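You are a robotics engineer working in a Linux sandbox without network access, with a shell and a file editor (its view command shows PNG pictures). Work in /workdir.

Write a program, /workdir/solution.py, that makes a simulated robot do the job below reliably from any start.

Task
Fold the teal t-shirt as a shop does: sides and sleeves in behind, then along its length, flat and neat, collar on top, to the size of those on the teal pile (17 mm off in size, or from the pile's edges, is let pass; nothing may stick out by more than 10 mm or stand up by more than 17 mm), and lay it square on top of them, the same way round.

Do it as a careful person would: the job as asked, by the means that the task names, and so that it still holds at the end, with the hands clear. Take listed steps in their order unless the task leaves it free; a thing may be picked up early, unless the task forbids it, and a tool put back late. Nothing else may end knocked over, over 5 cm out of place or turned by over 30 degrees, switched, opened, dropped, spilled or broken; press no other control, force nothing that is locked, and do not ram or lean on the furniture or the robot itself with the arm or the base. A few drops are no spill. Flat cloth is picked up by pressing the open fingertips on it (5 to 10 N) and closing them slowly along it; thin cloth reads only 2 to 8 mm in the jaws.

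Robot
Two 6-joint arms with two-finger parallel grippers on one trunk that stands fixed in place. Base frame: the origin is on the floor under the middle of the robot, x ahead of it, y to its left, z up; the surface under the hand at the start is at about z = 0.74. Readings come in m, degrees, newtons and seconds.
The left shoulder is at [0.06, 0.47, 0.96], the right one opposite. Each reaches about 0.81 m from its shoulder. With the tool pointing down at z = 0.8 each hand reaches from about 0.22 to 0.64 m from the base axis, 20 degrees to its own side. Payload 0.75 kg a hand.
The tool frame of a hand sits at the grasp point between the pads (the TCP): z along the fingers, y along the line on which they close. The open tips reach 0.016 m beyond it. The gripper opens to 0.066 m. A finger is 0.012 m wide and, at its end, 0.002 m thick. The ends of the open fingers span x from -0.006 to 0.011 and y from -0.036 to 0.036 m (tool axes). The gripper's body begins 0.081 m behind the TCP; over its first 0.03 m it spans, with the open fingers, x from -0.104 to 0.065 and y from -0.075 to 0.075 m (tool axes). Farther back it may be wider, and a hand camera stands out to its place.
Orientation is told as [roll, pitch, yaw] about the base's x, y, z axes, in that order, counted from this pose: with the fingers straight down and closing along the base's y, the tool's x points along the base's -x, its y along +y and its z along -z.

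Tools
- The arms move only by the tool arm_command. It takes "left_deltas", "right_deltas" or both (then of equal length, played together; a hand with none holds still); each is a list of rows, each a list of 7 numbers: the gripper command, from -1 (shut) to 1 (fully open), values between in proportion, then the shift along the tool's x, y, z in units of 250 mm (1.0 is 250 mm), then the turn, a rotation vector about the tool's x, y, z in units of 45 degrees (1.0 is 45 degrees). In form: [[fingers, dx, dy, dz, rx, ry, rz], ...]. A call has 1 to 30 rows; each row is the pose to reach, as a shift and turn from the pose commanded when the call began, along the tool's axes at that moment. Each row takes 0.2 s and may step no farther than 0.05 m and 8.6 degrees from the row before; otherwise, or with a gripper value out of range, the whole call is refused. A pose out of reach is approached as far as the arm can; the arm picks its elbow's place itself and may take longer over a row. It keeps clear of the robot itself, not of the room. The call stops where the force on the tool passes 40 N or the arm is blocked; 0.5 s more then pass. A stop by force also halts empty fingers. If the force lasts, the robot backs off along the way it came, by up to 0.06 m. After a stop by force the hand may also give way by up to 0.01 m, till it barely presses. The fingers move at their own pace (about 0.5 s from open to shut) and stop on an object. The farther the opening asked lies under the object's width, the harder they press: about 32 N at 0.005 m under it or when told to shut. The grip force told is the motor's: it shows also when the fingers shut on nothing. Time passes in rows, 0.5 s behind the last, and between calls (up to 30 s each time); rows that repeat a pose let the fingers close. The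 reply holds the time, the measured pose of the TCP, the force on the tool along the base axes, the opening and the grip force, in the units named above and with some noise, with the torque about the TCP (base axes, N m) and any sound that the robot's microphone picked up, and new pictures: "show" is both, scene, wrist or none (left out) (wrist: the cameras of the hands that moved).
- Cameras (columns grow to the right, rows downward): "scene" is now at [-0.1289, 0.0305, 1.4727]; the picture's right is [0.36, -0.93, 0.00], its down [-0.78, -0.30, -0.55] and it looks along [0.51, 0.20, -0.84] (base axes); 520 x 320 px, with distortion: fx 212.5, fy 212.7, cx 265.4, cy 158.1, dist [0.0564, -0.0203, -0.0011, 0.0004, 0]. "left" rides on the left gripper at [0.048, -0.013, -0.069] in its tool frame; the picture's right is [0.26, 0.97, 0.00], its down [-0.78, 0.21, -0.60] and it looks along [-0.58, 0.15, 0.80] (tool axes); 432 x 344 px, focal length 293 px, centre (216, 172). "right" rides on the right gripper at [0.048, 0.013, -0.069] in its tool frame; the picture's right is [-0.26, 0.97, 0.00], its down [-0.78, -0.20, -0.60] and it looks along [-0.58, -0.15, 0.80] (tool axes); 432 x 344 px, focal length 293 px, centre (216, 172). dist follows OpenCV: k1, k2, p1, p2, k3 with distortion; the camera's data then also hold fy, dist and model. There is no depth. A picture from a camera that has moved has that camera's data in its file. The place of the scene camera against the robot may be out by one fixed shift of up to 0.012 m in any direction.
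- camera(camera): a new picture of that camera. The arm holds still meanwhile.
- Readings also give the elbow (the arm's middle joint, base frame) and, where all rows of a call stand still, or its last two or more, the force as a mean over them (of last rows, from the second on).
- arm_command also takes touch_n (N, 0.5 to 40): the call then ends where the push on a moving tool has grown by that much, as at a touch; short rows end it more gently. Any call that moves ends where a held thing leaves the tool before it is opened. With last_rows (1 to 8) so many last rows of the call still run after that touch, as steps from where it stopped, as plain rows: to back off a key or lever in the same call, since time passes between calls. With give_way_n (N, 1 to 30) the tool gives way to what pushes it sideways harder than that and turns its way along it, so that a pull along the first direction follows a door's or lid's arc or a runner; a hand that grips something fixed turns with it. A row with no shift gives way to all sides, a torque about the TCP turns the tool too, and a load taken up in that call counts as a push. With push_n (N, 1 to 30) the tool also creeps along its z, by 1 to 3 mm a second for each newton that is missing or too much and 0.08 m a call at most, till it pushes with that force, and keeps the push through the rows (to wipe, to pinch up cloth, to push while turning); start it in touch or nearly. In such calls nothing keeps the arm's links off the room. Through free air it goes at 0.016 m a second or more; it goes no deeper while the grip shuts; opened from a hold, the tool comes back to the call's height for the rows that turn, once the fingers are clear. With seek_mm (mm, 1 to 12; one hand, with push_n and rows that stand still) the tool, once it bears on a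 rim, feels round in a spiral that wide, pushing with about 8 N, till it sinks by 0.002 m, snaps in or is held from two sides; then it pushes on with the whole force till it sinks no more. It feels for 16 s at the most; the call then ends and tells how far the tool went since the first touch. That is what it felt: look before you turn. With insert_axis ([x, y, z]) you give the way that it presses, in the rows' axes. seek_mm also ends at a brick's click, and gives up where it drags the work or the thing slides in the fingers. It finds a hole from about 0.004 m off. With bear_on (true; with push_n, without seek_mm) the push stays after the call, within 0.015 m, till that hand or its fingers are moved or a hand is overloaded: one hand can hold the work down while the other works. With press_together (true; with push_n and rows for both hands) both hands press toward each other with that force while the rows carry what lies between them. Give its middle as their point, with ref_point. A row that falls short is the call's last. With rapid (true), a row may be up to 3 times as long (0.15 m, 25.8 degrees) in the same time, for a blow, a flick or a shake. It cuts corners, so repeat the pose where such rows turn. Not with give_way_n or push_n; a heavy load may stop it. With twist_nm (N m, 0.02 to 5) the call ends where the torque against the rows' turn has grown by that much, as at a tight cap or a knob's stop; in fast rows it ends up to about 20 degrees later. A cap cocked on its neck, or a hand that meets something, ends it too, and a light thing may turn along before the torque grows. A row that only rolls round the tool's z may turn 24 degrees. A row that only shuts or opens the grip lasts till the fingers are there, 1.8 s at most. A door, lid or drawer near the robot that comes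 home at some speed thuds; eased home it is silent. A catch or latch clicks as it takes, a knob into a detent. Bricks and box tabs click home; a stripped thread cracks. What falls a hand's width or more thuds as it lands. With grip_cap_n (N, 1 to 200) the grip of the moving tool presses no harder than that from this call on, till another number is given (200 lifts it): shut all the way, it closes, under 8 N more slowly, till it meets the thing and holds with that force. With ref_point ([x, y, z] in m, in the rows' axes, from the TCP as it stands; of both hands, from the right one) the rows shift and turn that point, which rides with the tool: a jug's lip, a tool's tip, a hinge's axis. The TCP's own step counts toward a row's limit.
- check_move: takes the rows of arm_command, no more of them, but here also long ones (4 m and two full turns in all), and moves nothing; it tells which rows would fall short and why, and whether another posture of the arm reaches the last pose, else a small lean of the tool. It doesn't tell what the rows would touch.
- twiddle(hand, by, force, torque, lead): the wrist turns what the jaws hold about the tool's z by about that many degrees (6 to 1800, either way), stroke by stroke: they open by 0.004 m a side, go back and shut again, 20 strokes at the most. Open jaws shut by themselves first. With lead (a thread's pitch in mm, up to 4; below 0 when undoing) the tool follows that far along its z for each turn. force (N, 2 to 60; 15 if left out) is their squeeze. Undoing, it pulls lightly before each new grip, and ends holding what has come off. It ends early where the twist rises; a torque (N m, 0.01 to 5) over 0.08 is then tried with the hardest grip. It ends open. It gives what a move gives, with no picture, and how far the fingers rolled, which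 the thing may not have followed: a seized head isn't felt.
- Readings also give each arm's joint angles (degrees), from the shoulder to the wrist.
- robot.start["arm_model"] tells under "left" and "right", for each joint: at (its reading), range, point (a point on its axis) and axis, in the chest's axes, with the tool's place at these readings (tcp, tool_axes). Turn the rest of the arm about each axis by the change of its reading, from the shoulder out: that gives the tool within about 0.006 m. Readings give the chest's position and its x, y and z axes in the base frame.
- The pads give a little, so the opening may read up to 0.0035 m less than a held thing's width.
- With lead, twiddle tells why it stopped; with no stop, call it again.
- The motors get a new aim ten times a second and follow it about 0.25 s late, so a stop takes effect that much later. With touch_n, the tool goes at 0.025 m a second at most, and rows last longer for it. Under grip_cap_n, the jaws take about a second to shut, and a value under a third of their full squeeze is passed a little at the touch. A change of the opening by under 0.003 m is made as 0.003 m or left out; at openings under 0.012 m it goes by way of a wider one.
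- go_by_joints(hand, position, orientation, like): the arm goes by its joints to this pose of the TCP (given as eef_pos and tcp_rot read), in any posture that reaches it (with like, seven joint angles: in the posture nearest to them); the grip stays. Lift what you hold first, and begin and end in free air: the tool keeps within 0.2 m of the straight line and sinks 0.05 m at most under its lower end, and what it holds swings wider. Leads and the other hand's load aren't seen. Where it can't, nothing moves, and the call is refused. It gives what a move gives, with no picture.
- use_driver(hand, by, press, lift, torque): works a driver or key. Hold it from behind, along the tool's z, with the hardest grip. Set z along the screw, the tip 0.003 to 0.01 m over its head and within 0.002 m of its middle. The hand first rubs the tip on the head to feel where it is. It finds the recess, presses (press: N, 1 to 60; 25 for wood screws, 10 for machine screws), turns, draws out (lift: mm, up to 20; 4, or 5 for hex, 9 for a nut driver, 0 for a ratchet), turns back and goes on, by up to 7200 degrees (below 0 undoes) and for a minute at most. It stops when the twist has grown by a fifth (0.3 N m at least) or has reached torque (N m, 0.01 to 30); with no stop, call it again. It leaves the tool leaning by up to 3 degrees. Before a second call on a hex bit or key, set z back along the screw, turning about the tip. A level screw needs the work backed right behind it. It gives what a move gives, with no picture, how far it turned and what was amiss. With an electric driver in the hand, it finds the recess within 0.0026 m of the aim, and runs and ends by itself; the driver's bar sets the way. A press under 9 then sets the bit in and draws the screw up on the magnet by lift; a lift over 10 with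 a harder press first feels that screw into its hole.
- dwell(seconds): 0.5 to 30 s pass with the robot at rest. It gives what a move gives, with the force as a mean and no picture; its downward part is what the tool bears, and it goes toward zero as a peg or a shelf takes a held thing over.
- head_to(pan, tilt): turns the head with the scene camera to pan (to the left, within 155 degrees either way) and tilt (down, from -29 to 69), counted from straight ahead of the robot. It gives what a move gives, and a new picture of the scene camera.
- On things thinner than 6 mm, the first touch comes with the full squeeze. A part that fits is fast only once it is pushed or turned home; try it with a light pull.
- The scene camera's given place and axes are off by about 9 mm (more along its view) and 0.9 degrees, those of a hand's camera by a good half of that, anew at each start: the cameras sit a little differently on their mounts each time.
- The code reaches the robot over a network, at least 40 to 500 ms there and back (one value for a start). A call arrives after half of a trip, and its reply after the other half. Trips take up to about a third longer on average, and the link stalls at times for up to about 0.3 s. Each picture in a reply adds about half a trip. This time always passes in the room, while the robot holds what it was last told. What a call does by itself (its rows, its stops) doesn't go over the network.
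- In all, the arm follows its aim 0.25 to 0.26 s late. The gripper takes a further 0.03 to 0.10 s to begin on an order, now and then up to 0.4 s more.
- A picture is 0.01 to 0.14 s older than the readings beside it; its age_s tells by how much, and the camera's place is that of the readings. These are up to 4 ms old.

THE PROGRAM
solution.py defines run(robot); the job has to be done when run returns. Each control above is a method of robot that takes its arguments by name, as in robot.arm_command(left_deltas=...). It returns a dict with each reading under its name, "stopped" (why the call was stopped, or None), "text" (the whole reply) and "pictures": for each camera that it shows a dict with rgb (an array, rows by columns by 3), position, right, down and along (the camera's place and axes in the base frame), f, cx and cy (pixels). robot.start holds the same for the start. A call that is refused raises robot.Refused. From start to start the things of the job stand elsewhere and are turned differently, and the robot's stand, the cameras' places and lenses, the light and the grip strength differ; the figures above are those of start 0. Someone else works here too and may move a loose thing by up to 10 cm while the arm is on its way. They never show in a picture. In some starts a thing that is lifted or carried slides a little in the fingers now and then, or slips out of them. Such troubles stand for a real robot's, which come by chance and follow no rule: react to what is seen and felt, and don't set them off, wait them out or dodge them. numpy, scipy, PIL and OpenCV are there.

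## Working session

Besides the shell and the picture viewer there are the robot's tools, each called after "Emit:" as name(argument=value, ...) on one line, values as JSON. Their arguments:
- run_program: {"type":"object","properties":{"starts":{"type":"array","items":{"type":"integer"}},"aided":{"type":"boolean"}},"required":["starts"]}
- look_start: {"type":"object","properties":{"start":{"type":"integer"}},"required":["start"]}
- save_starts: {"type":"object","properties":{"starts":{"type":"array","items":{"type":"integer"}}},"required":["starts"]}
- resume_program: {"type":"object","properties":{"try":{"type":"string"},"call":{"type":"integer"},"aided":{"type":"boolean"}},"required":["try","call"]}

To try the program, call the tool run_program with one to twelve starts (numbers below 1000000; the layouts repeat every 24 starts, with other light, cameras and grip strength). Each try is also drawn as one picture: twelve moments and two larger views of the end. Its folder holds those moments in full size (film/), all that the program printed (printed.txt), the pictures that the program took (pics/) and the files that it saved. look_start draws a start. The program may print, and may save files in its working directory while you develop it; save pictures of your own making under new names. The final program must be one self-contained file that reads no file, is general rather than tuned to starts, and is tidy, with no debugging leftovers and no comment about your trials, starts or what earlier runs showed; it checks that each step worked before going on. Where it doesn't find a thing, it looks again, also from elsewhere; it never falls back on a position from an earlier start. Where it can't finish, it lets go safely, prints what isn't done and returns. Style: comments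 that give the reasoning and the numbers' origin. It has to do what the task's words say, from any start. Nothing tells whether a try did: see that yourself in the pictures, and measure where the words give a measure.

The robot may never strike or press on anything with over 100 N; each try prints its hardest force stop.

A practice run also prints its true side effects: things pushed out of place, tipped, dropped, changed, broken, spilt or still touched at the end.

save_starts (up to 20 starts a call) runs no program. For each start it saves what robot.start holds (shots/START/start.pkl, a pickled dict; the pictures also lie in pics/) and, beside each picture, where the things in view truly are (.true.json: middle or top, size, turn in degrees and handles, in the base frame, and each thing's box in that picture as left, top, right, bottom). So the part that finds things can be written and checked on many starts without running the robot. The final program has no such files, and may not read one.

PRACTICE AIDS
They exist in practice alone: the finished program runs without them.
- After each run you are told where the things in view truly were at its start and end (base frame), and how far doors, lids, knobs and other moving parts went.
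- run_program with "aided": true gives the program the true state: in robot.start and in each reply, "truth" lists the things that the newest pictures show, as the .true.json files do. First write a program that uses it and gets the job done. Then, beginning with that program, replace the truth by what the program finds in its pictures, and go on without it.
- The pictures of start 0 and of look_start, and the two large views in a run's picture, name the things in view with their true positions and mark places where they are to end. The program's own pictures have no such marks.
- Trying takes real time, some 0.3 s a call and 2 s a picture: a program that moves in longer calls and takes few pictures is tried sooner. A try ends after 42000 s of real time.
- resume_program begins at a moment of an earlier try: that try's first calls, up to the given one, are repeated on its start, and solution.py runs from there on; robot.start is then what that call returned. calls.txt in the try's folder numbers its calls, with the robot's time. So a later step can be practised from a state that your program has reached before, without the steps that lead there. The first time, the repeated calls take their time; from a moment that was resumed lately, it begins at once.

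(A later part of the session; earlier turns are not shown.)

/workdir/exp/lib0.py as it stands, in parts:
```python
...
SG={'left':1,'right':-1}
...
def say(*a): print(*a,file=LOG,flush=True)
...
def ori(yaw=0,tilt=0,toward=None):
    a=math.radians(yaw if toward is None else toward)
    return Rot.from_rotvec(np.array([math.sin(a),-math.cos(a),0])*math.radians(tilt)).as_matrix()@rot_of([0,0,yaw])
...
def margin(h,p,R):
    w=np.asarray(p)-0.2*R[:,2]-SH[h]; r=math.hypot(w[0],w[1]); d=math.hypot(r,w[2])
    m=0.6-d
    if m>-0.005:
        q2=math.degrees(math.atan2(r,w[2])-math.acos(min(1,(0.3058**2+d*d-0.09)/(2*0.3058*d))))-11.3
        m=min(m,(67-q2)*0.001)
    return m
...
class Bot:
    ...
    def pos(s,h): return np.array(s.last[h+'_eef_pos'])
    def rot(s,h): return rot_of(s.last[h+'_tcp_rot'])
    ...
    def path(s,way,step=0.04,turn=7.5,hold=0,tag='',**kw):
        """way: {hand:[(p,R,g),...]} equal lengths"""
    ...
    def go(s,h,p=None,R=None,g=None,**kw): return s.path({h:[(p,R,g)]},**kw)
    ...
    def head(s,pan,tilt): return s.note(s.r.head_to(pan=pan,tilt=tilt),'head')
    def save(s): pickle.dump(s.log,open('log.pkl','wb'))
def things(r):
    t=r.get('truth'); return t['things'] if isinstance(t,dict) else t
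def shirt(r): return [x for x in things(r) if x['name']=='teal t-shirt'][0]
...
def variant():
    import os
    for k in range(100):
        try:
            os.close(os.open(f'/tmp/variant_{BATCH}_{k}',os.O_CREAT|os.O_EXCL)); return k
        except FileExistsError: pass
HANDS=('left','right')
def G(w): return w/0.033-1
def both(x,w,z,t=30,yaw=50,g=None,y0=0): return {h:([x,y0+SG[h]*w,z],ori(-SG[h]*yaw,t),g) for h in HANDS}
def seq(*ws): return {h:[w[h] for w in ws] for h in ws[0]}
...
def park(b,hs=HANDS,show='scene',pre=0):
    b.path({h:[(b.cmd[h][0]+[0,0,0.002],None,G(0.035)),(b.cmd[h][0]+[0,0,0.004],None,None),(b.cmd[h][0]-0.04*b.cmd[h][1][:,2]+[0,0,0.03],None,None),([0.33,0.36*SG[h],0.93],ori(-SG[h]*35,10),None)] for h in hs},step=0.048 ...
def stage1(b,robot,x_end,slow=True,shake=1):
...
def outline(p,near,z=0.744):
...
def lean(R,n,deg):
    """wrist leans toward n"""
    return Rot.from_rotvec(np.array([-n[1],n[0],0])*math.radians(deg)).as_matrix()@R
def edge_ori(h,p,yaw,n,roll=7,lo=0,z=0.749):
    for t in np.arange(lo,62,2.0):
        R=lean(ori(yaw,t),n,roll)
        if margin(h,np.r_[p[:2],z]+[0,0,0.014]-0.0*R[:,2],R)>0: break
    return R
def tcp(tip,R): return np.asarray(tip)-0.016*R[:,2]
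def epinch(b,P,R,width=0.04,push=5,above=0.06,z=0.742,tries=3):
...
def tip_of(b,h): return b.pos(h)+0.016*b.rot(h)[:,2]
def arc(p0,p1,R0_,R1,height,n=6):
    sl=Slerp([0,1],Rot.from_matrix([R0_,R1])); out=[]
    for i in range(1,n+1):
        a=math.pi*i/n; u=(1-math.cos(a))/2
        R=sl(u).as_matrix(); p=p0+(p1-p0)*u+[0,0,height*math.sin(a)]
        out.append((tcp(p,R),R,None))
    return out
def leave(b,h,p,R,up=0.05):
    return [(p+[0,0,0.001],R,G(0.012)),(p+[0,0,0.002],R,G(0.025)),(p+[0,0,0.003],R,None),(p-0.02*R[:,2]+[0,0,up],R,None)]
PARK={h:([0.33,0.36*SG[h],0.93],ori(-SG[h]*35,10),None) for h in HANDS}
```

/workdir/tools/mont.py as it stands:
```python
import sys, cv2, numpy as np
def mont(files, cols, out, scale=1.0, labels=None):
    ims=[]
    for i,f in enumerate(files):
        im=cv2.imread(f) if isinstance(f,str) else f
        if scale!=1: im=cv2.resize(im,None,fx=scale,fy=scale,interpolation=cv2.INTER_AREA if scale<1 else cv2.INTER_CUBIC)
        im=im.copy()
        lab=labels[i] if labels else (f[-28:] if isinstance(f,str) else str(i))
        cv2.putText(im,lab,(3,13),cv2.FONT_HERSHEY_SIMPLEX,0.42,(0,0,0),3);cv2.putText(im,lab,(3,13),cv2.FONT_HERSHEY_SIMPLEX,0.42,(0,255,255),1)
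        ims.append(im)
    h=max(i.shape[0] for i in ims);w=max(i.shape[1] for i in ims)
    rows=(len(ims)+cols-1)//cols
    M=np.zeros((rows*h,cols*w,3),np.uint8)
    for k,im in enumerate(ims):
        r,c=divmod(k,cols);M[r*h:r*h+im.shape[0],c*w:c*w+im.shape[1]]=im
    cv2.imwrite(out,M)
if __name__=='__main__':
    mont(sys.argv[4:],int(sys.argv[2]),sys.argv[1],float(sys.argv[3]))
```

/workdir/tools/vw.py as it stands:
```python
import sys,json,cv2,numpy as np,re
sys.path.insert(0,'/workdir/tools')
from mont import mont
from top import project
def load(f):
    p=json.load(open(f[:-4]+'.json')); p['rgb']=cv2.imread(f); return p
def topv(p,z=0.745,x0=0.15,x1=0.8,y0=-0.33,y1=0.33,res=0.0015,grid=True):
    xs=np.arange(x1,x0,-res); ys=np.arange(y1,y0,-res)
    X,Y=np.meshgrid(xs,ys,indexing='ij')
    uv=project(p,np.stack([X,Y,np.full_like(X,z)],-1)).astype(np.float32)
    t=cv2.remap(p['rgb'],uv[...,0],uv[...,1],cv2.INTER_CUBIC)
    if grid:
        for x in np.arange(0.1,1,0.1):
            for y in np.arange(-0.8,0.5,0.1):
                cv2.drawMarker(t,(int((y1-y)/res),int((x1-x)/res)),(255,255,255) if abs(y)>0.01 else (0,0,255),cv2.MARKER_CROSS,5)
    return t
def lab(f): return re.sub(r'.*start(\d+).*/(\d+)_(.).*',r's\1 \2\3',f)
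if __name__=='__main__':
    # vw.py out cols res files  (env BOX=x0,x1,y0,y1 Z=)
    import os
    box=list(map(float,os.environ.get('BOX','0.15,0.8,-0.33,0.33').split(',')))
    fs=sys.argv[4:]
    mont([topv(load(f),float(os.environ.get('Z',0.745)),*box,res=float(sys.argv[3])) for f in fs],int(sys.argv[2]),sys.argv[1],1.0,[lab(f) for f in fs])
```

View /workdir/v/m.png

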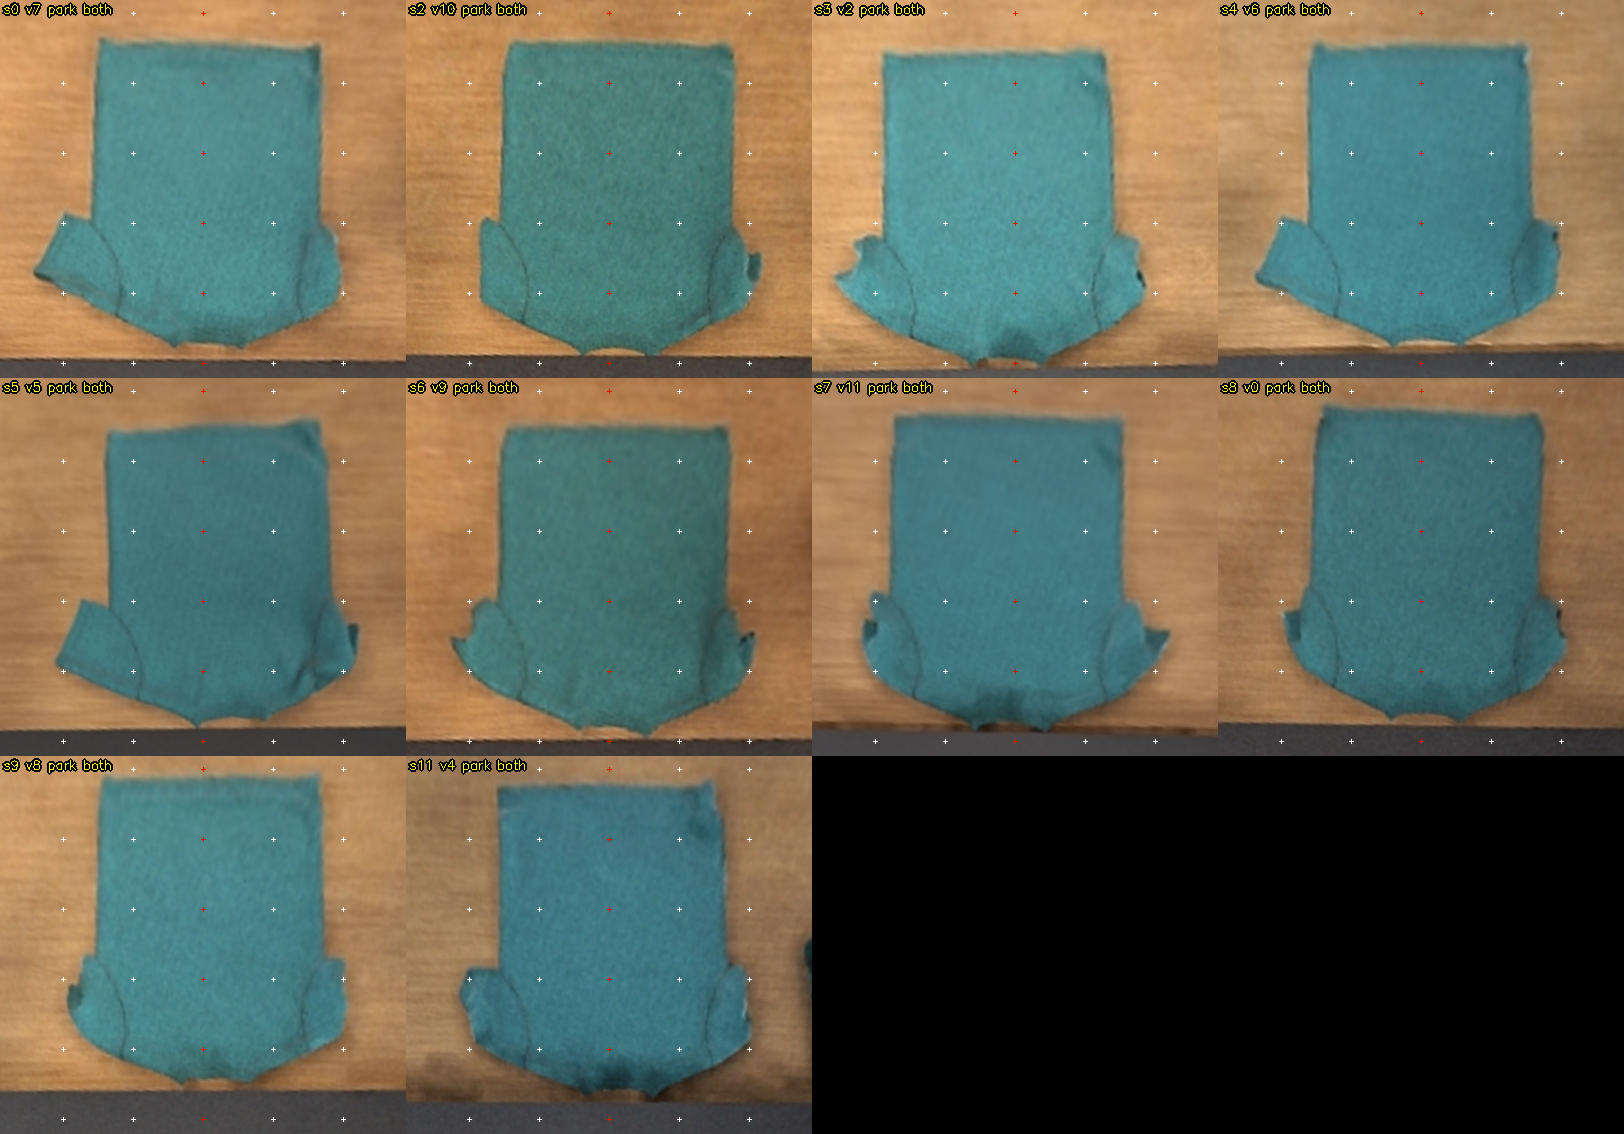

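```bash
cd /workdir; python - <<'E'
import pickle,json
L=pickle.load(open('runs/008_start5/log.pkl','rb'))
for i in (9,18): print(L[i][0],L[i][1]['text'][:900]); print()
s=pickle.load(open('shots/0/start.pkl','rb'))
print([ (j['range']) for j in s['arm_model']['right']['joints']] if 'joints' in s['arm_model']['right'] else s['arm_model']['right'])
import glob
for i in range(20):
    for f in sorted(glob.glob(f'shots/{i}/pics/*.true.json')):
        t=[t for t in json.load(open(f))['things'] if t['name'].startswith('fold')]
        if t: print(i,[(x['centre'],x['yaw']) for x in t][-1:],end='; '); break
E
```

```text
pinch both time_s: 28.9
left_eef_pos: [0.5719, 0.1807, 0.7572]
left_tcp_rot: [-7.1, -2.2, -19.5]
left_contact_force: [-2.6, 1.9, 5.9]
left_torque: [-0.03, 0.04, 0.0]
left_finger_gap: 0.0023
left_finger_force: 28.7
left_joint angles: [27.2, 61.6, 0.0, 46.9, 7.2, 68.6, 5.0]
left_elbow: [0.3203, 0.336, 1.0501]
right_eef_pos: [0.5841, -0.0962, 0.7608]
right_tcp_rot: [6.9, -14.3, 18.3]
right_contact_force: [-2.5, -1.6, 5.0]
right_torque: [0.03, 0.03, 0.02]
right_finger_gap: 0.0038
right_finger_force: 10.5
right_joint angles: [34.7, 66.6, 0.0, 37.2, 3.0, 60.8, 14.3]
right_elbow: [0.3059, -0.3, 1.025]
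left joints allow a turn about the tool's z of: [180.0, -170.0]
right joints allow a turn about the tool's z of: [160.0, -190.0]
chest position: [-0.0003, -0.0, 0.96]
chest axes: [[1.0, 0.0, 0.0002], [0.0, 1.0, 0.0], [-0.0002, 0.0, 1.0]]
head pan, tilt: [-8.1, 45.0]

pinch both time_s: 74.0
left_eef_pos: [0.6212, 0.0745, 0.7622]
left_tcp_rot: [-7.6, -32.8, -16.1]
left_contact_force: [-2.6, 0.9, 6.9]
left_torque: [0.03, 0.05, 0.0]
left_finger_gap: 0.0038
left_finger_force: 28.6
left_joint angles: [36.2, 64.5, 0.0, 46.4, -5.9, 35.9, 21.5]
left_elbow: [0.2991, 0.2952, 1.0349]
right_eef_pos: [0.6185, -0.0838, 0.7631]
right_tcp_rot: [7.8, -29.8, 16.0]
right_contact_force: [-4.6, -3.1, 6.1]
right_torque: [-0.01, 0.02, -0.05]
right_finger_gap: 0.0029
right_finger_force: 6.3
right_joint angles: [35.2, 63.9, 0.0, 46.3, -3.1, 39.2, 19.0]
right_elbow: [0.301, -0.2989, 1.039]
left joints allow a turn about the tool's z of: [190.0, -150.0]
right joints allow a turn about the tool's z of: [150.0, -190.0]
chest position: [-0.0004, -0.0, 0.96]
chest axes: [[1.0, 0.0, 0.0003], [0.0, 1.0, 0.0], [-0.0003, 0.0, 1.0]]
head pan, tilt: [-8.1, 45.0]

{'at': [60.81, 17.86, 0.0, 66.95, 0.01, 96.39, 60.43], 'range': [[-175.0, 175.0], [-104.0, 70.0], [0.0, 0.0], [2.0, 178.0], [-175.0, 175.0], [-105.0, 126.0], [-175.0, 175.0]], 'point': [[0.06, -0.47, -0.0481], [0.06, -0.47, 0.0], [0.06, -0.47, 0.0], [0.1325, -0.3402, 0.2673], [0.2297, -0.1663, 0.2854], [0.2782, -0.0794, 0.2944], [0.2772, -0.0813, 0.1897]], 'axis': [[0.0, 0.0, 1.0], [-0.873, 0.4877, 0.0], [0.0, 0.0, 0.0], [-0.873, 0.4877, 0.0], [0.4857, 0.8694, 0.0904], [-0.873, 0.4877, 0.0002], [-0.0104, -0.0182, -0.9998]], 'slides': [False, False, False, False, False, False, False], 'tcp': [0.2762, -0.083, 0.0947], 'tool_axes': [[-0.9999, -0.0057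, 0.0097], [-0.0059, 0.9998, -0.0182], [-0.0096, -0.0182, -0.9998]]}
0 [([0.45, -0.392, 0.792], -94.0)]; 2 [([0.363, -0.593, 0.75], -119.0)]; 4 [([0.541, -0.53, 0.792], -78.0)]; 6 [([0.48, -0.405, 0.75], -59.0)]; 7 [([0.433, -0.649, 0.75], -113.0)]; 8 [([0.335, -0.512, 0.75], -72.0)]; 10 [([0.401, -0.423, 0.792], -119.0)]; 11 [([0.365, -0.379, 0.75], -84.0)]; 12 [([0.489, -0.476, 0.75], -103.0)]; 14 [([0.475, -0.495, 0.792], -120.0)]; 18 [([0.429, -0.525, 0.75], -92.0)]; 19 [([0.438, -0.386, 0.75], -74.0)]; 
```

```bash
cd /workdir; cat > exp/e7.py <<'E'
BATCH='e7'
Z=np.array([0,0,1.])
def run(robot):
    b=Bot(robot)
    try: job(b,robot)
    finally: b.save()
def W(tip,R,g=None): return (tcp(tip,R),R,g)
def job(b,robot):
    k=variant()
    mode=k%3; style=k//3
    say('variant',k,'mode',mode,'style',style)
    b.head(-35,50)
    pile=max([t for t in things(b.last) if t['name'].startswith('folded')],key=lambda t:t['centre'][2]); say('pile',pile)
    b.head(-8,45)
    stage1(b,robot,0.31,False,1)
    def frame():
        sh=shirt(b.last); oc=np.array(sh['own_corners'])[:,:2]
        u=oc[0]-oc[1]; w=np.linalg.norm(u); u/=w
        return oc,u,np.array([u[1],-u[0]]),w,np.array(sh['neck'])[:2]
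    oc,u,a,w,neck=frame()
    if abs(w-0.32)>0.03: return
    P={'left':oc[0]-0.012*u-0.016*a,'right':oc[1]+0.012*u-0.016*a}
    R={h:edge_ori(h,P[h],-SG[h]*20,u*SG[h],roll=3) for h in HANDS}
    if not epinch(b,P,R): return
    w=0.157
    b.path(seq({h:(b.pos(h)+[-0.02,0,0.06],None) for h in HANDS},both(0.35,w,1.1,40,40),both(0.21,w,1.23,50,50),both(0.21,w,1.17,45,50),both(0.57,w,0.82,28,25),both(0.635,w,0.77,28,20)),step=0.045,turn=8.4,tag='lay2',show='scene')
    oc,u,a,w,neck=frame()
    hem=(oc[0]+oc[1])/2; a=hem-neck; a/=np.linalg.norm(a); u=np.array([-a[1],a[0]]); O=hem-0.43*a
    def lay_over(h,p1,yaw,height,tag,sweep=0.012):
        p0=tip_of(b,h)
        while True:
            R1=edge_ori(h,p1-np.r_[u*SG[h]*sweep,0],-SG[h]*yaw,u*SG[h],roll=3,z=0.753)
            if -R1[2,2]>math.cos(math.radians(49)): break
            p1[0]-=0.003; say('short')
        way=arc(p0,p1,b.rot(h),R1,height); p=way[-1][0]; s=np.r_[-u*SG[h]*sweep,0]
        way+=[(p+0.001*Z,R1,G(0.012)),(p+s*0.5,R1,G(0.025)),(p+s+0.003*Z,R1,None),(p+s-0.01*R1[:,2]+0.06*Z,R1,None),PARK[h]]
        b.path({h:way},step=0.045,turn=8.4,tag=tag,show='scene')
    def view(tag):
        b.path({'right':[([0.40,-0.06,0.98],ori(80,6),1)]},show='wrist',step=0.048,turn=8.4,tag=tag)
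    if mode<2:
        for h in HANDS:
            lay_over(h,np.r_[hem-0.03*a+u*SG[h]*0.042,0.752],34,0.04,'hem')
    else: park(b)
    def shape():
        C=outline(b.last['pictures']['scene'],O+0.2*a)
        al=(C-O)@a; la=(C-O)@u
        # register on the collar end
        m=al<al.min()+0.012; d=np.array([al.min()+0.018-(neck-O)@a,(la[m].max()+la[m].min())/2-(neck-O)@u]) if not hasattr(b,'d') else b.d
        b.d=d; say('offset',d)
        return al-d[0],la-d[1]
    al,la=shape()
    along=(0.195,0.12,0.26)[mode]; P={};R={};Ls={}
    for h in HANDS:
        m=abs(al-along)<0.006; l=(la[m]*SG[h]).max(); say('edge',h,l); Ls[h]=l
        P[h]=O+a*along+u*SG[h]*(l-0.012); R[h]=edge_ori(h,P[h],-SG[h]*(0,0,10)[mode],u*SG[h],roll=3)
    if not epinch(b,P,R): return
    for h in HANDS:
        m=max(Ls[h],(0.1625,0.19,0.1625)[mode])-0.012
        lay_over(h,np.r_[O+a*along+u*SG[h]*(0.19-m),0.754],(10,0,25)[mode],(m-0.09)*0.65,'side')
    if mode!=1:
        view('v1'); b.path({'right':[PARK['right']]},step=0.048,turn=8.4,show='scene')
        oc=frame()[0]; P={'left':oc[3],'right':oc[2]}
        for h in HANDS:
            P[h]=P[h]+0.02*a-0.012*u*SG[h]; R[h]=edge_ori(h,P[h],0,u*SG[h],roll=3)
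        if not epinch(b,P,R): return
        for h in HANDS:
            l=(P[h]-O)@u*SG[h]
            lay_over(h,np.r_[P[h]+u*SG[h]*(-0.035-l),0.757],0,0.05,'cuff')
    view('v2'); b.path({'right':[PARK['right']]},step=0.048,turn=8.4,show='scene')
    al,la=shape(); P={};R={}
    for h in HANDS:
        i=np.argmax(al+la*SG[h]); c=O+a*al[i]+u*la[i]; say('corner',h,al[i],la[i])
        P[h]=c-0.018*a-0.014*u*SG[h]; R[h]=edge_ori(h,P[h],-SG[h]*32,u*SG[h],roll=0)
    if not epinch(b,P,R,0.05): return
    way={}
    for h in HANDS:
        p1=np.r_[O+a*0.04+u*SG[h]*0.078,0.764]; R1=lean(ori(-SG[h]*20),u*SG[h],12)
        w_=arc(tip_of(b,h),p1,b.rot(h),R1,(0.16,0.12)[style%2],10)
        way[h]=w_+leave(b,h,w_[-1][0],R1)+[PARK[h]]
    b.path(way,step=0.045,turn=8.4,tag='length',show='scene')
    al,la=shape(); say('package',al.min(),al.max(),la.min(),la.max())
    view('v3')
    m=al>al.max()-0.06
    cr=O+a*(al.max()-0.02)+u*(la[m].min()+la[m].max())/2
    h='right'; ya=math.degrees(math.atan2(a[1],a[0]))
    for t in range(0,40,2):
        R0_=lean(ori(ya+90,t),a,3)
        if margin(h,np.r_[cr,0.763],R0_)>0: break
    if not epinch(b,{h:cr},{h:R0_},(0.06,0.045)[style//2]): return
    pa=math.radians(pile['yaw']+90); A=np.array([math.cos(pa),math.sin(pa),0]); pc=np.r_[pile['centre'][:2],0]
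    p0=tip_of(b,h); a3=np.r_[a,0]
    Rp=ori(math.degrees(pa)-90); top=0.802
    b.path({h:[W(p0+0.03*Z,R0_),W(p0+0.12*Z-0.04*a3+[0,-0.03,0],ori(ya+90)),W(p0+0.30*Z-0.07*a3+[0,-0.10,0],ori(ya+90))]},step=0.04,turn=8.4,tag='lift',show='both')
    end=pc-A*(0.1145-0.012)+Z*(top+0.012)
    def reach(tip):
        for t in range(0,50,2):
            R=lean(Rp,-A,t)
            if margin(h,tcp(tip,R),R)>0.002: break
        return W(tip,R)
    mid=(p0+pc)/2; mid[2]=1.07
    b.path({h:[W(mid,ori(ya)),reach(pc+A*0.15+Z*(top+0.26))]},step=0.04,turn=8.4,tag='over',show='both')
    if style%2: way=[reach(pc+A*0.15+Z*(top+0.17)),reach(end+0.10*A+0.08*Z),W(end,lean(Rp,-A,10))]
    else: way=[reach(pc+A*0.14+Z*(top+0.20)),reach(end+0.13*A+0.13*Z),reach(end+0.03*A+0.05*Z),W(end,lean(Rp,-A,10))]
    b.path({h:way},step=0.03,turn=8.4,tag='place',show='both')
    p,R=b.cmd[h]
    b.path({h:[(p+0.001*Z,R,G(0.02)),(p+0.002*Z,R,G(0.035)),(p+0.003*Z,R,None),(p-0.01*A+0.06*Z,R,None),(pc+0.03*A+Z*1.04,ori(math.degrees(pa)-20,0),1)]},step=0.048,turn=8.4,tag='leave',show='both')
    b.go(h,[0.35,-0.1,1.0],ori(0),step=0.048,turn=8.4)
    b.head(-45,50)
E
cat exp/lib0.py exp/e7.py > solution.py; python -c "import ast;ast.parse(open('solution.py').read())"
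```

```text
(no output)
```

Emit:
run_program(starts=[0,1,2,3,4,5,6,7,8,9,10,11], aided=true)

```text
start 0: the program ran to its end; ended at 150 s after 39 calls; force stops 0; side effects: none; picture: runs/009_start0/film.png
truly, at the start (base frame, m): teal t-shirt middle [0.423, 0.073, 0.768], its own corners (two of the hem, then the upper outer ends) [[0.37, 0.112, 0.742], [0.367, 0.02, 0.742], [0.386, -0.016, 0.741], [0.41, 0.166, 0.741]], the middle of its top edge [0.51, 0.02, 0.742], 21% lying open; folded teal t-shirt middle [0.45, -0.392, 0.792], turned -94.0 degrees
truly, at the end (base frame, m): teal t-shirt middle [0.516, -0.331, 0.789], its own corners (two of the hem, then the upper outer ends) [[0.529, -0.493, 0.799], [0.358, -0.378, 0.804], [0.493, -0.287, 0.741], [0.575, -0.284, 0.751]], the middle of its top edge [0.496, -0.21, 0.742], 37% lying open; folded teal t-shirt middle [0.45, -0.392, 0.792], turned -94.0 degrees; folded teal t-shirt middle [0.453, -0.401, 0.771], turned -93.0 degrees; folded teal t-shirt middle [0.458, -0.397, 0.75], turned -95.0 degrees

start 1: the program crashed; ended at 2 s after 1 calls; force stops 0; side effects: none; picture: runs/009_start1/film.png
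truly, at the start (base frame, m): teal t-shirt middle [0.398, 0.022, 0.768], its own corners (two of the hem, then the upper outer ends) [[0.335, 0.039, 0.742], [0.365, -0.048, 0.742], [0.395, -0.075, 0.741], [0.353, 0.104, 0.741]], the middle of its top edge [0.498, 0.003, 0.742], 21% lying open
truly, at the end (base frame, m): teal t-shirt middle [0.398, 0.022, 0.768], its own corners (two of the hem, then the upper outer ends) [[0.335, 0.039, 0.742], [0.365, -0.048, 0.742], [0.395, -0.075, 0.741], [0.353, 0.104, 0.741]], the middle of its top edge [0.498, 0.003, 0.742], 21% lying open
Traceback (most recent call last):
  File "solution.py", line 182, in run
    try: job(b,robot)
         ~~~^^^^^^^^^
  File "solution.py", line 190, in job
    pile=max([t for t in things(b.last) if t['name'].startswith('folded')],key=lambda t:t['centre'][2]); say('pile',pile)
ValueError: max() iterable argument is empty

start 2: the program ran to its end; ended at 138 s after 38 calls; force stops 0; side effects: none; picture: runs/009_start2/film.png
truly, at the start (base frame, m): teal t-shirt middle [0.386, -0.03, 0.768], its own corners (two of the hem, then the upper outer ends) [[0.321, -0.022, 0.742], [0.363, -0.104, 0.742], [0.397, -0.125, 0.741], [0.329, 0.045, 0.741]], the middle of its top edge [0.487, -0.034, 0.742], 20% lying open; folded teal t-shirt middle [0.357, -0.592, 0.792], turned -117.0 degrees; folded teal t-shirt middle [0.356, -0.596, 0.771], turned -116.0 degrees; folded teal t-shirt middle [0.363, -0.593, 0.75], turned -119.0 degrees
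truly, at the end (base frame, m): teal t-shirt middle [0.345, -0.576, 0.816], its own corners (two of the hem, then the upper outer ends) [[0.477, -0.68, 0.802], [0.513, -0.569, 0.775], [0.291, -0.602, 0.818], [0.302, -0.519, 0.814]], the middle of its top edge [0.408, -0.61, 0.815], 28% lying open

start 3: the program crashed; ended at 2 s after 1 calls; force stops 0; side effects: none; picture: runs/009_start3/film.png
truly, at the start (base frame, m): teal t-shirt middle [0.446, -0.095, 0.768], its own corners (two of the hem, then the upper outer ends) [[0.388, -0.065, 0.742], [0.399, -0.156, 0.742], [0.423, -0.189, 0.741], [0.419, -0.006, 0.741]], the middle of its top edge [0.54, -0.135, 0.742], 21% lying open
truly, at the end (base frame, m): teal t-shirt middle [0.446, -0.095, 0.768], its own corners (two of the hem, then the upper outer ends) [[0.388, -0.065, 0.742], [0.399, -0.156, 0.742], [0.423, -0.189, 0.741], [0.419, -0.006, 0.741]], the middle of its top edge [0.54, -0.135, 0.742], 21% lying open
Traceback (most recent call last):
  File "solution.py", line 182, in run
    try: job(b,robot)
         ~~~^^^^^^^^^
  File "solution.py", line 190, in job
    pile=max([t for t in things(b.last) if t['name'].startswith('folded')],key=lambda t:t['centre'][2]); say('pile',pile)
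ValueError: max() iterable argument is empty

start 4: the program ran to its end; ended at 116 s after 32 calls; force stops 0; side effects: none; picture: runs/009_start4/film.png
truly, at the start (base frame, m): teal t-shirt middle [0.535, -0.14, 0.768], its own corners (two of the hem, then the upper outer ends) [[0.474, -0.116, 0.742], [0.494, -0.206, 0.742], [0.521, -0.236, 0.741], [0.499, -0.054, 0.741]], the middle of its top edge [0.632, -0.17, 0.742], 20% lying open; folded teal t-shirt middle [0.541, -0.53, 0.792], turned -78.0 degrees
truly, at the end (base frame, m): teal t-shirt middle [0.519, -0.522, 0.816], its own corners (two of the hem, then the upper outer ends) [[0.701, -0.555, 0.777], [0.629, -0.407, 0.756], [0.467, -0.509, 0.824], [0.463, -0.491, 0.808]], the middle of its top edge [0.572, -0.509, 0.811], 31% lying open

start 5: the program crashed; ended at 1 s after 1 calls; force stops 0; side effects: none; picture: runs/009_start5/film.png
truly, at the start (base frame, m): teal t-shirt middle [0.4, -0.067, 0.768], its own corners (two of the hem, then the upper outer ends) [[0.336, -0.052, 0.742], [0.369, -0.138, 0.742], [0.4, -0.164, 0.741], [0.352, 0.013, 0.741]], the middle of its top edge [0.501, -0.083, 0.742], 20% lying open
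truly, at the end (base frame, m): teal t-shirt middle [0.4, -0.067, 0.768], its own corners (two of the hem, then the upper outer ends) [[0.336, -0.052, 0.742], [0.369, -0.138, 0.742], [0.4, -0.164, 0.741], [0.352, 0.013, 0.741]], the middle of its top edge [0.501, -0.083, 0.742], 20% lying open
Traceback (most recent call last):
  File "solution.py", line 182, in run
    try: job(b,robot)
         ~~~^^^^^^^^^
  File "solution.py", line 190, in job
    pile=max([t for t in things(b.last) if t['name'].startswith('folded')],key=lambda t:t['centre'][2]); say('pile',pile)
ValueError: max() iterable argument is empty

start 6: the program ran to its end; ended at 163 s after 39 calls; force stops 0; side effects: none; picture: runs/009_start6/film.png
truly, at the start (base frame, m): teal t-shirt middle [0.457, 0.142, 0.768], its own corners (two of the hem, then the upper outer ends) [[0.392, 0.152, 0.742], [0.431, 0.069, 0.742], [0.465, 0.046, 0.741], [0.403, 0.218, 0.741]], the middle of its top edge [0.558, 0.134, 0.742], 21% lying open; folded teal t-shirt middle [0.473, -0.405, 0.792], turned -57.0 degrees; folded teal t-shirt middle [0.479, -0.413, 0.771], turned -56.0 degrees; folded teal t-shirt middle [0.48, -0.405, 0.75], turned -59.0 degrees
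truly, at the end (base frame, m): teal t-shirt middle [0.457, -0.424, 0.818], its own corners (two of the hem, then the upper outer ends) [[0.587, -0.357, 0.781], [0.534, -0.266, 0.777], [0.469, -0.485, 0.819], [0.424, -0.471, 0.816]], the middle of its top edge [0.471, -0.392, 0.805], 27% lying open; folded teal t-shirt middle [0.473, -0.405, 0.792], turned -57.0 degrees; folded teal t-shirt middle [0.479, -0.413, 0.771], turned -56.0 degrees; folded teal t-shirt middle [0.48, -0.405, 0.75], turned -59.0 degrees

start 7: the program ran to its end; ended at 128 s after 40 calls; force stops 0; side effects: none; picture: runs/009_start7/film.png
truly, at the start (base frame, m): teal t-shirt middle [0.464, -0.069, 0.768], its own corners (two of the hem, then the upper outer ends) [[0.412, -0.03, 0.742], [0.407, -0.121, 0.742], [0.425, -0.158, 0.741], [0.454, 0.023, 0.741]], the middle of its top edge [0.549, -0.125, 0.742], 20% lying open; folded teal t-shirt middle [0.427, -0.647, 0.792], turned -112.0 degrees; folded teal t-shirt middle [0.426, -0.655, 0.771], turned -110.0 degrees; folded teal t-shirt middle [0.433, -0.649, 0.75], turned -113.0 degrees
truly, at the end (base frame, m): teal t-shirt middle [0.382, -0.024, 0.75], its own corners (two of the hem, then the upper outer ends) [[0.589, -0.007, 0.746], [0.526, -0.091, 0.756], [0.235, -0.121, 0.75], [0.266, 0.069, 0.754]], the middle of its top edge [0.226, -0.024, 0.742], 49% lying open

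start 8: the program ran to its end; ended at 134 s after 38 calls; force stops 0; side effects: none; picture: runs/009_start8/film.png
truly, at the start (base frame, m): teal t-shirt middle [0.381, -0.036, 0.768], its own corners (two of the hem, then the upper outer ends) [[0.33, 0.005, 0.742], [0.321, -0.086, 0.742], [0.338, -0.123, 0.741], [0.373, 0.057, 0.741]], the middle of its top edge [0.464, -0.095, 0.742], 20% lying open; folded teal t-shirt middle [0.325, -0.515, 0.792], turned -70.0 degrees; folded teal t-shirt middle [0.331, -0.522, 0.771], turned -69.0 degrees; folded teal t-shirt middle [0.335, -0.512, 0.75], turned -72.0 degrees
truly, at the end (base frame, m): teal t-shirt middle [0.315, -0.004, 0.752], its own corners (two of the hem, then the upper outer ends) [[0.477, 0.113, 0.746], [0.489, 0.02, 0.758], [0.266, -0.113, 0.748], [0.267, -0.004, 0.768]], the middle of its top edge [0.138, -0.026, 0.742], 52% lying open

start 9: the program crashed; ended at 2 s after 1 calls; force stops 0; side effects: none; picture: runs/009_start9/film.png
truly, at the start (base frame, m): teal t-shirt middle [0.358, -0.017, 0.768], its own corners (two of the hem, then the upper outer ends) [[0.307, 0.025, 0.742], [0.298, -0.067, 0.742], [0.315, -0.104, 0.741], [0.351, 0.076, 0.741]], the middle of its top edge [0.441, -0.076, 0.742], 21% lying open
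truly, at the end (base frame, m): teal t-shirt middle [0.358, -0.017, 0.768], its own corners (two of the hem, then the upper outer ends) [[0.307, 0.025, 0.742], [0.298, -0.067, 0.742], [0.315, -0.104, 0.741], [0.351, 0.076, 0.741]], the middle of its top edge [0.441, -0.076, 0.742], 21% lying open
Traceback (most recent call last):
  File "solution.py", line 182, in run
    try: job(b,robot)
         ~~~^^^^^^^^^
  File "solution.py", line 190, in job
    pile=max([t for t in things(b.last) if t['name'].startswith('folded')],key=lambda t:t['centre'][2]); say('pile',pile)
ValueError: max() iterable argument is empty

start 10: the program ran to its end; ended at 167 s after 43 calls; force stops 0; side effects: none; picture: runs/009_start10/film.png
truly, at the start (base frame, m): teal t-shirt middle [0.392, 0.057, 0.768], its own corners (two of the hem, then the upper outer ends) [[0.333, 0.086, 0.742], [0.345, -0.005, 0.742], [0.37, -0.037, 0.741], [0.364, 0.146, 0.741]], the middle of its top edge [0.486, 0.018, 0.742], 20% lying open; folded teal t-shirt middle [0.401, -0.423, 0.792], turned -119.0 degrees
truly, at the end (base frame, m): teal t-shirt middle [0.387, -0.408, 0.821], its own corners (two of the hem, then the upper outer ends) [[0.353, -0.354, 0.804], [0.504, -0.495, 0.823], [0.504, -0.42, 0.805], [0.306, -0.433, 0.818]], the middle of its top edge [0.439, -0.449, 0.824], 23% lying open; folded teal t-shirt middle [0.401, -0.423, 0.792], turned -119.0 degrees; folded teal t-shirt middle [0.398, -0.426, 0.771], turned -118.0 degrees; folded teal t-shirt middle [0.406, -0.424, 0.75], turned -121.0 degrees

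start 11: the program ran to its end; ended at 66 s after 19 calls; force stops 0; side effects: souvenir tee is still touched; picture: runs/009_start11/film.png
truly, at the start (base frame, m): teal t-shirt middle [0.446, 0.076, 0.768], its own corners (two of the hem, then the upper outer ends) [[0.381, 0.069, 0.742], [0.44, -0.001, 0.742], [0.478, -0.015, 0.741], [0.375, 0.136, 0.741]], the middle of its top edge [0.546, 0.094, 0.742], 20% lying open; folded teal t-shirt middle [0.354, -0.384, 0.792], turned -82.0 degrees; folded teal t-shirt middle [0.36, -0.385, 0.771], turned -81.0 degrees; folded teal t-shirt middle [0.365, -0.379, 0.75], turned -84.0 degrees
truly, at the end (base frame, m): teal t-shirt middle [0.438, -0.013, 0.744], its own corners (two of the hem, then the upper outer ends) [[0.659, 0.145, 0.75], [0.654, -0.168, 0.742], [0.339, -0.163, 0.741], [0.353, 0.203, 0.741]], the middle of its top edge [0.241, -0.019, 0.742], 92% lying open; folded teal t-shirt middle [0.365, -0.379, 0.75], turned -84.0 degrees; folded teal t-shirt middle [0.354, -0.384, 0.792], turned -82.0 degrees; folded teal t-shirt middle [0.36, -0.385, 0.771], turned -81.0 degrees
```

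```bash
cd /workdir; for s in 0 2 4 6 7 8 10 11; do head -1 runs/009_start$s/log.txt; done; BOX=0.15,0.72,-0.27,0.27 python tools/pics.py v/m.png 7 0.9 009 top:lay2:0,top:hem:0,'top:hem|park:-1',top:side:0,top:side:1,top:cuff:1,top:length:0 0,2,4,6,7,8,10
```

```text
variant 2 mode 2 style 0
variant 8 mode 2 style 2
variant 10 mode 1 style 3
variant 6 mode 0 style 2
variant 9 mode 0 style 3
variant 3 mode 0 style 1
variant 0 mode 0 style 0
variant 11 mode 2 style 3
```

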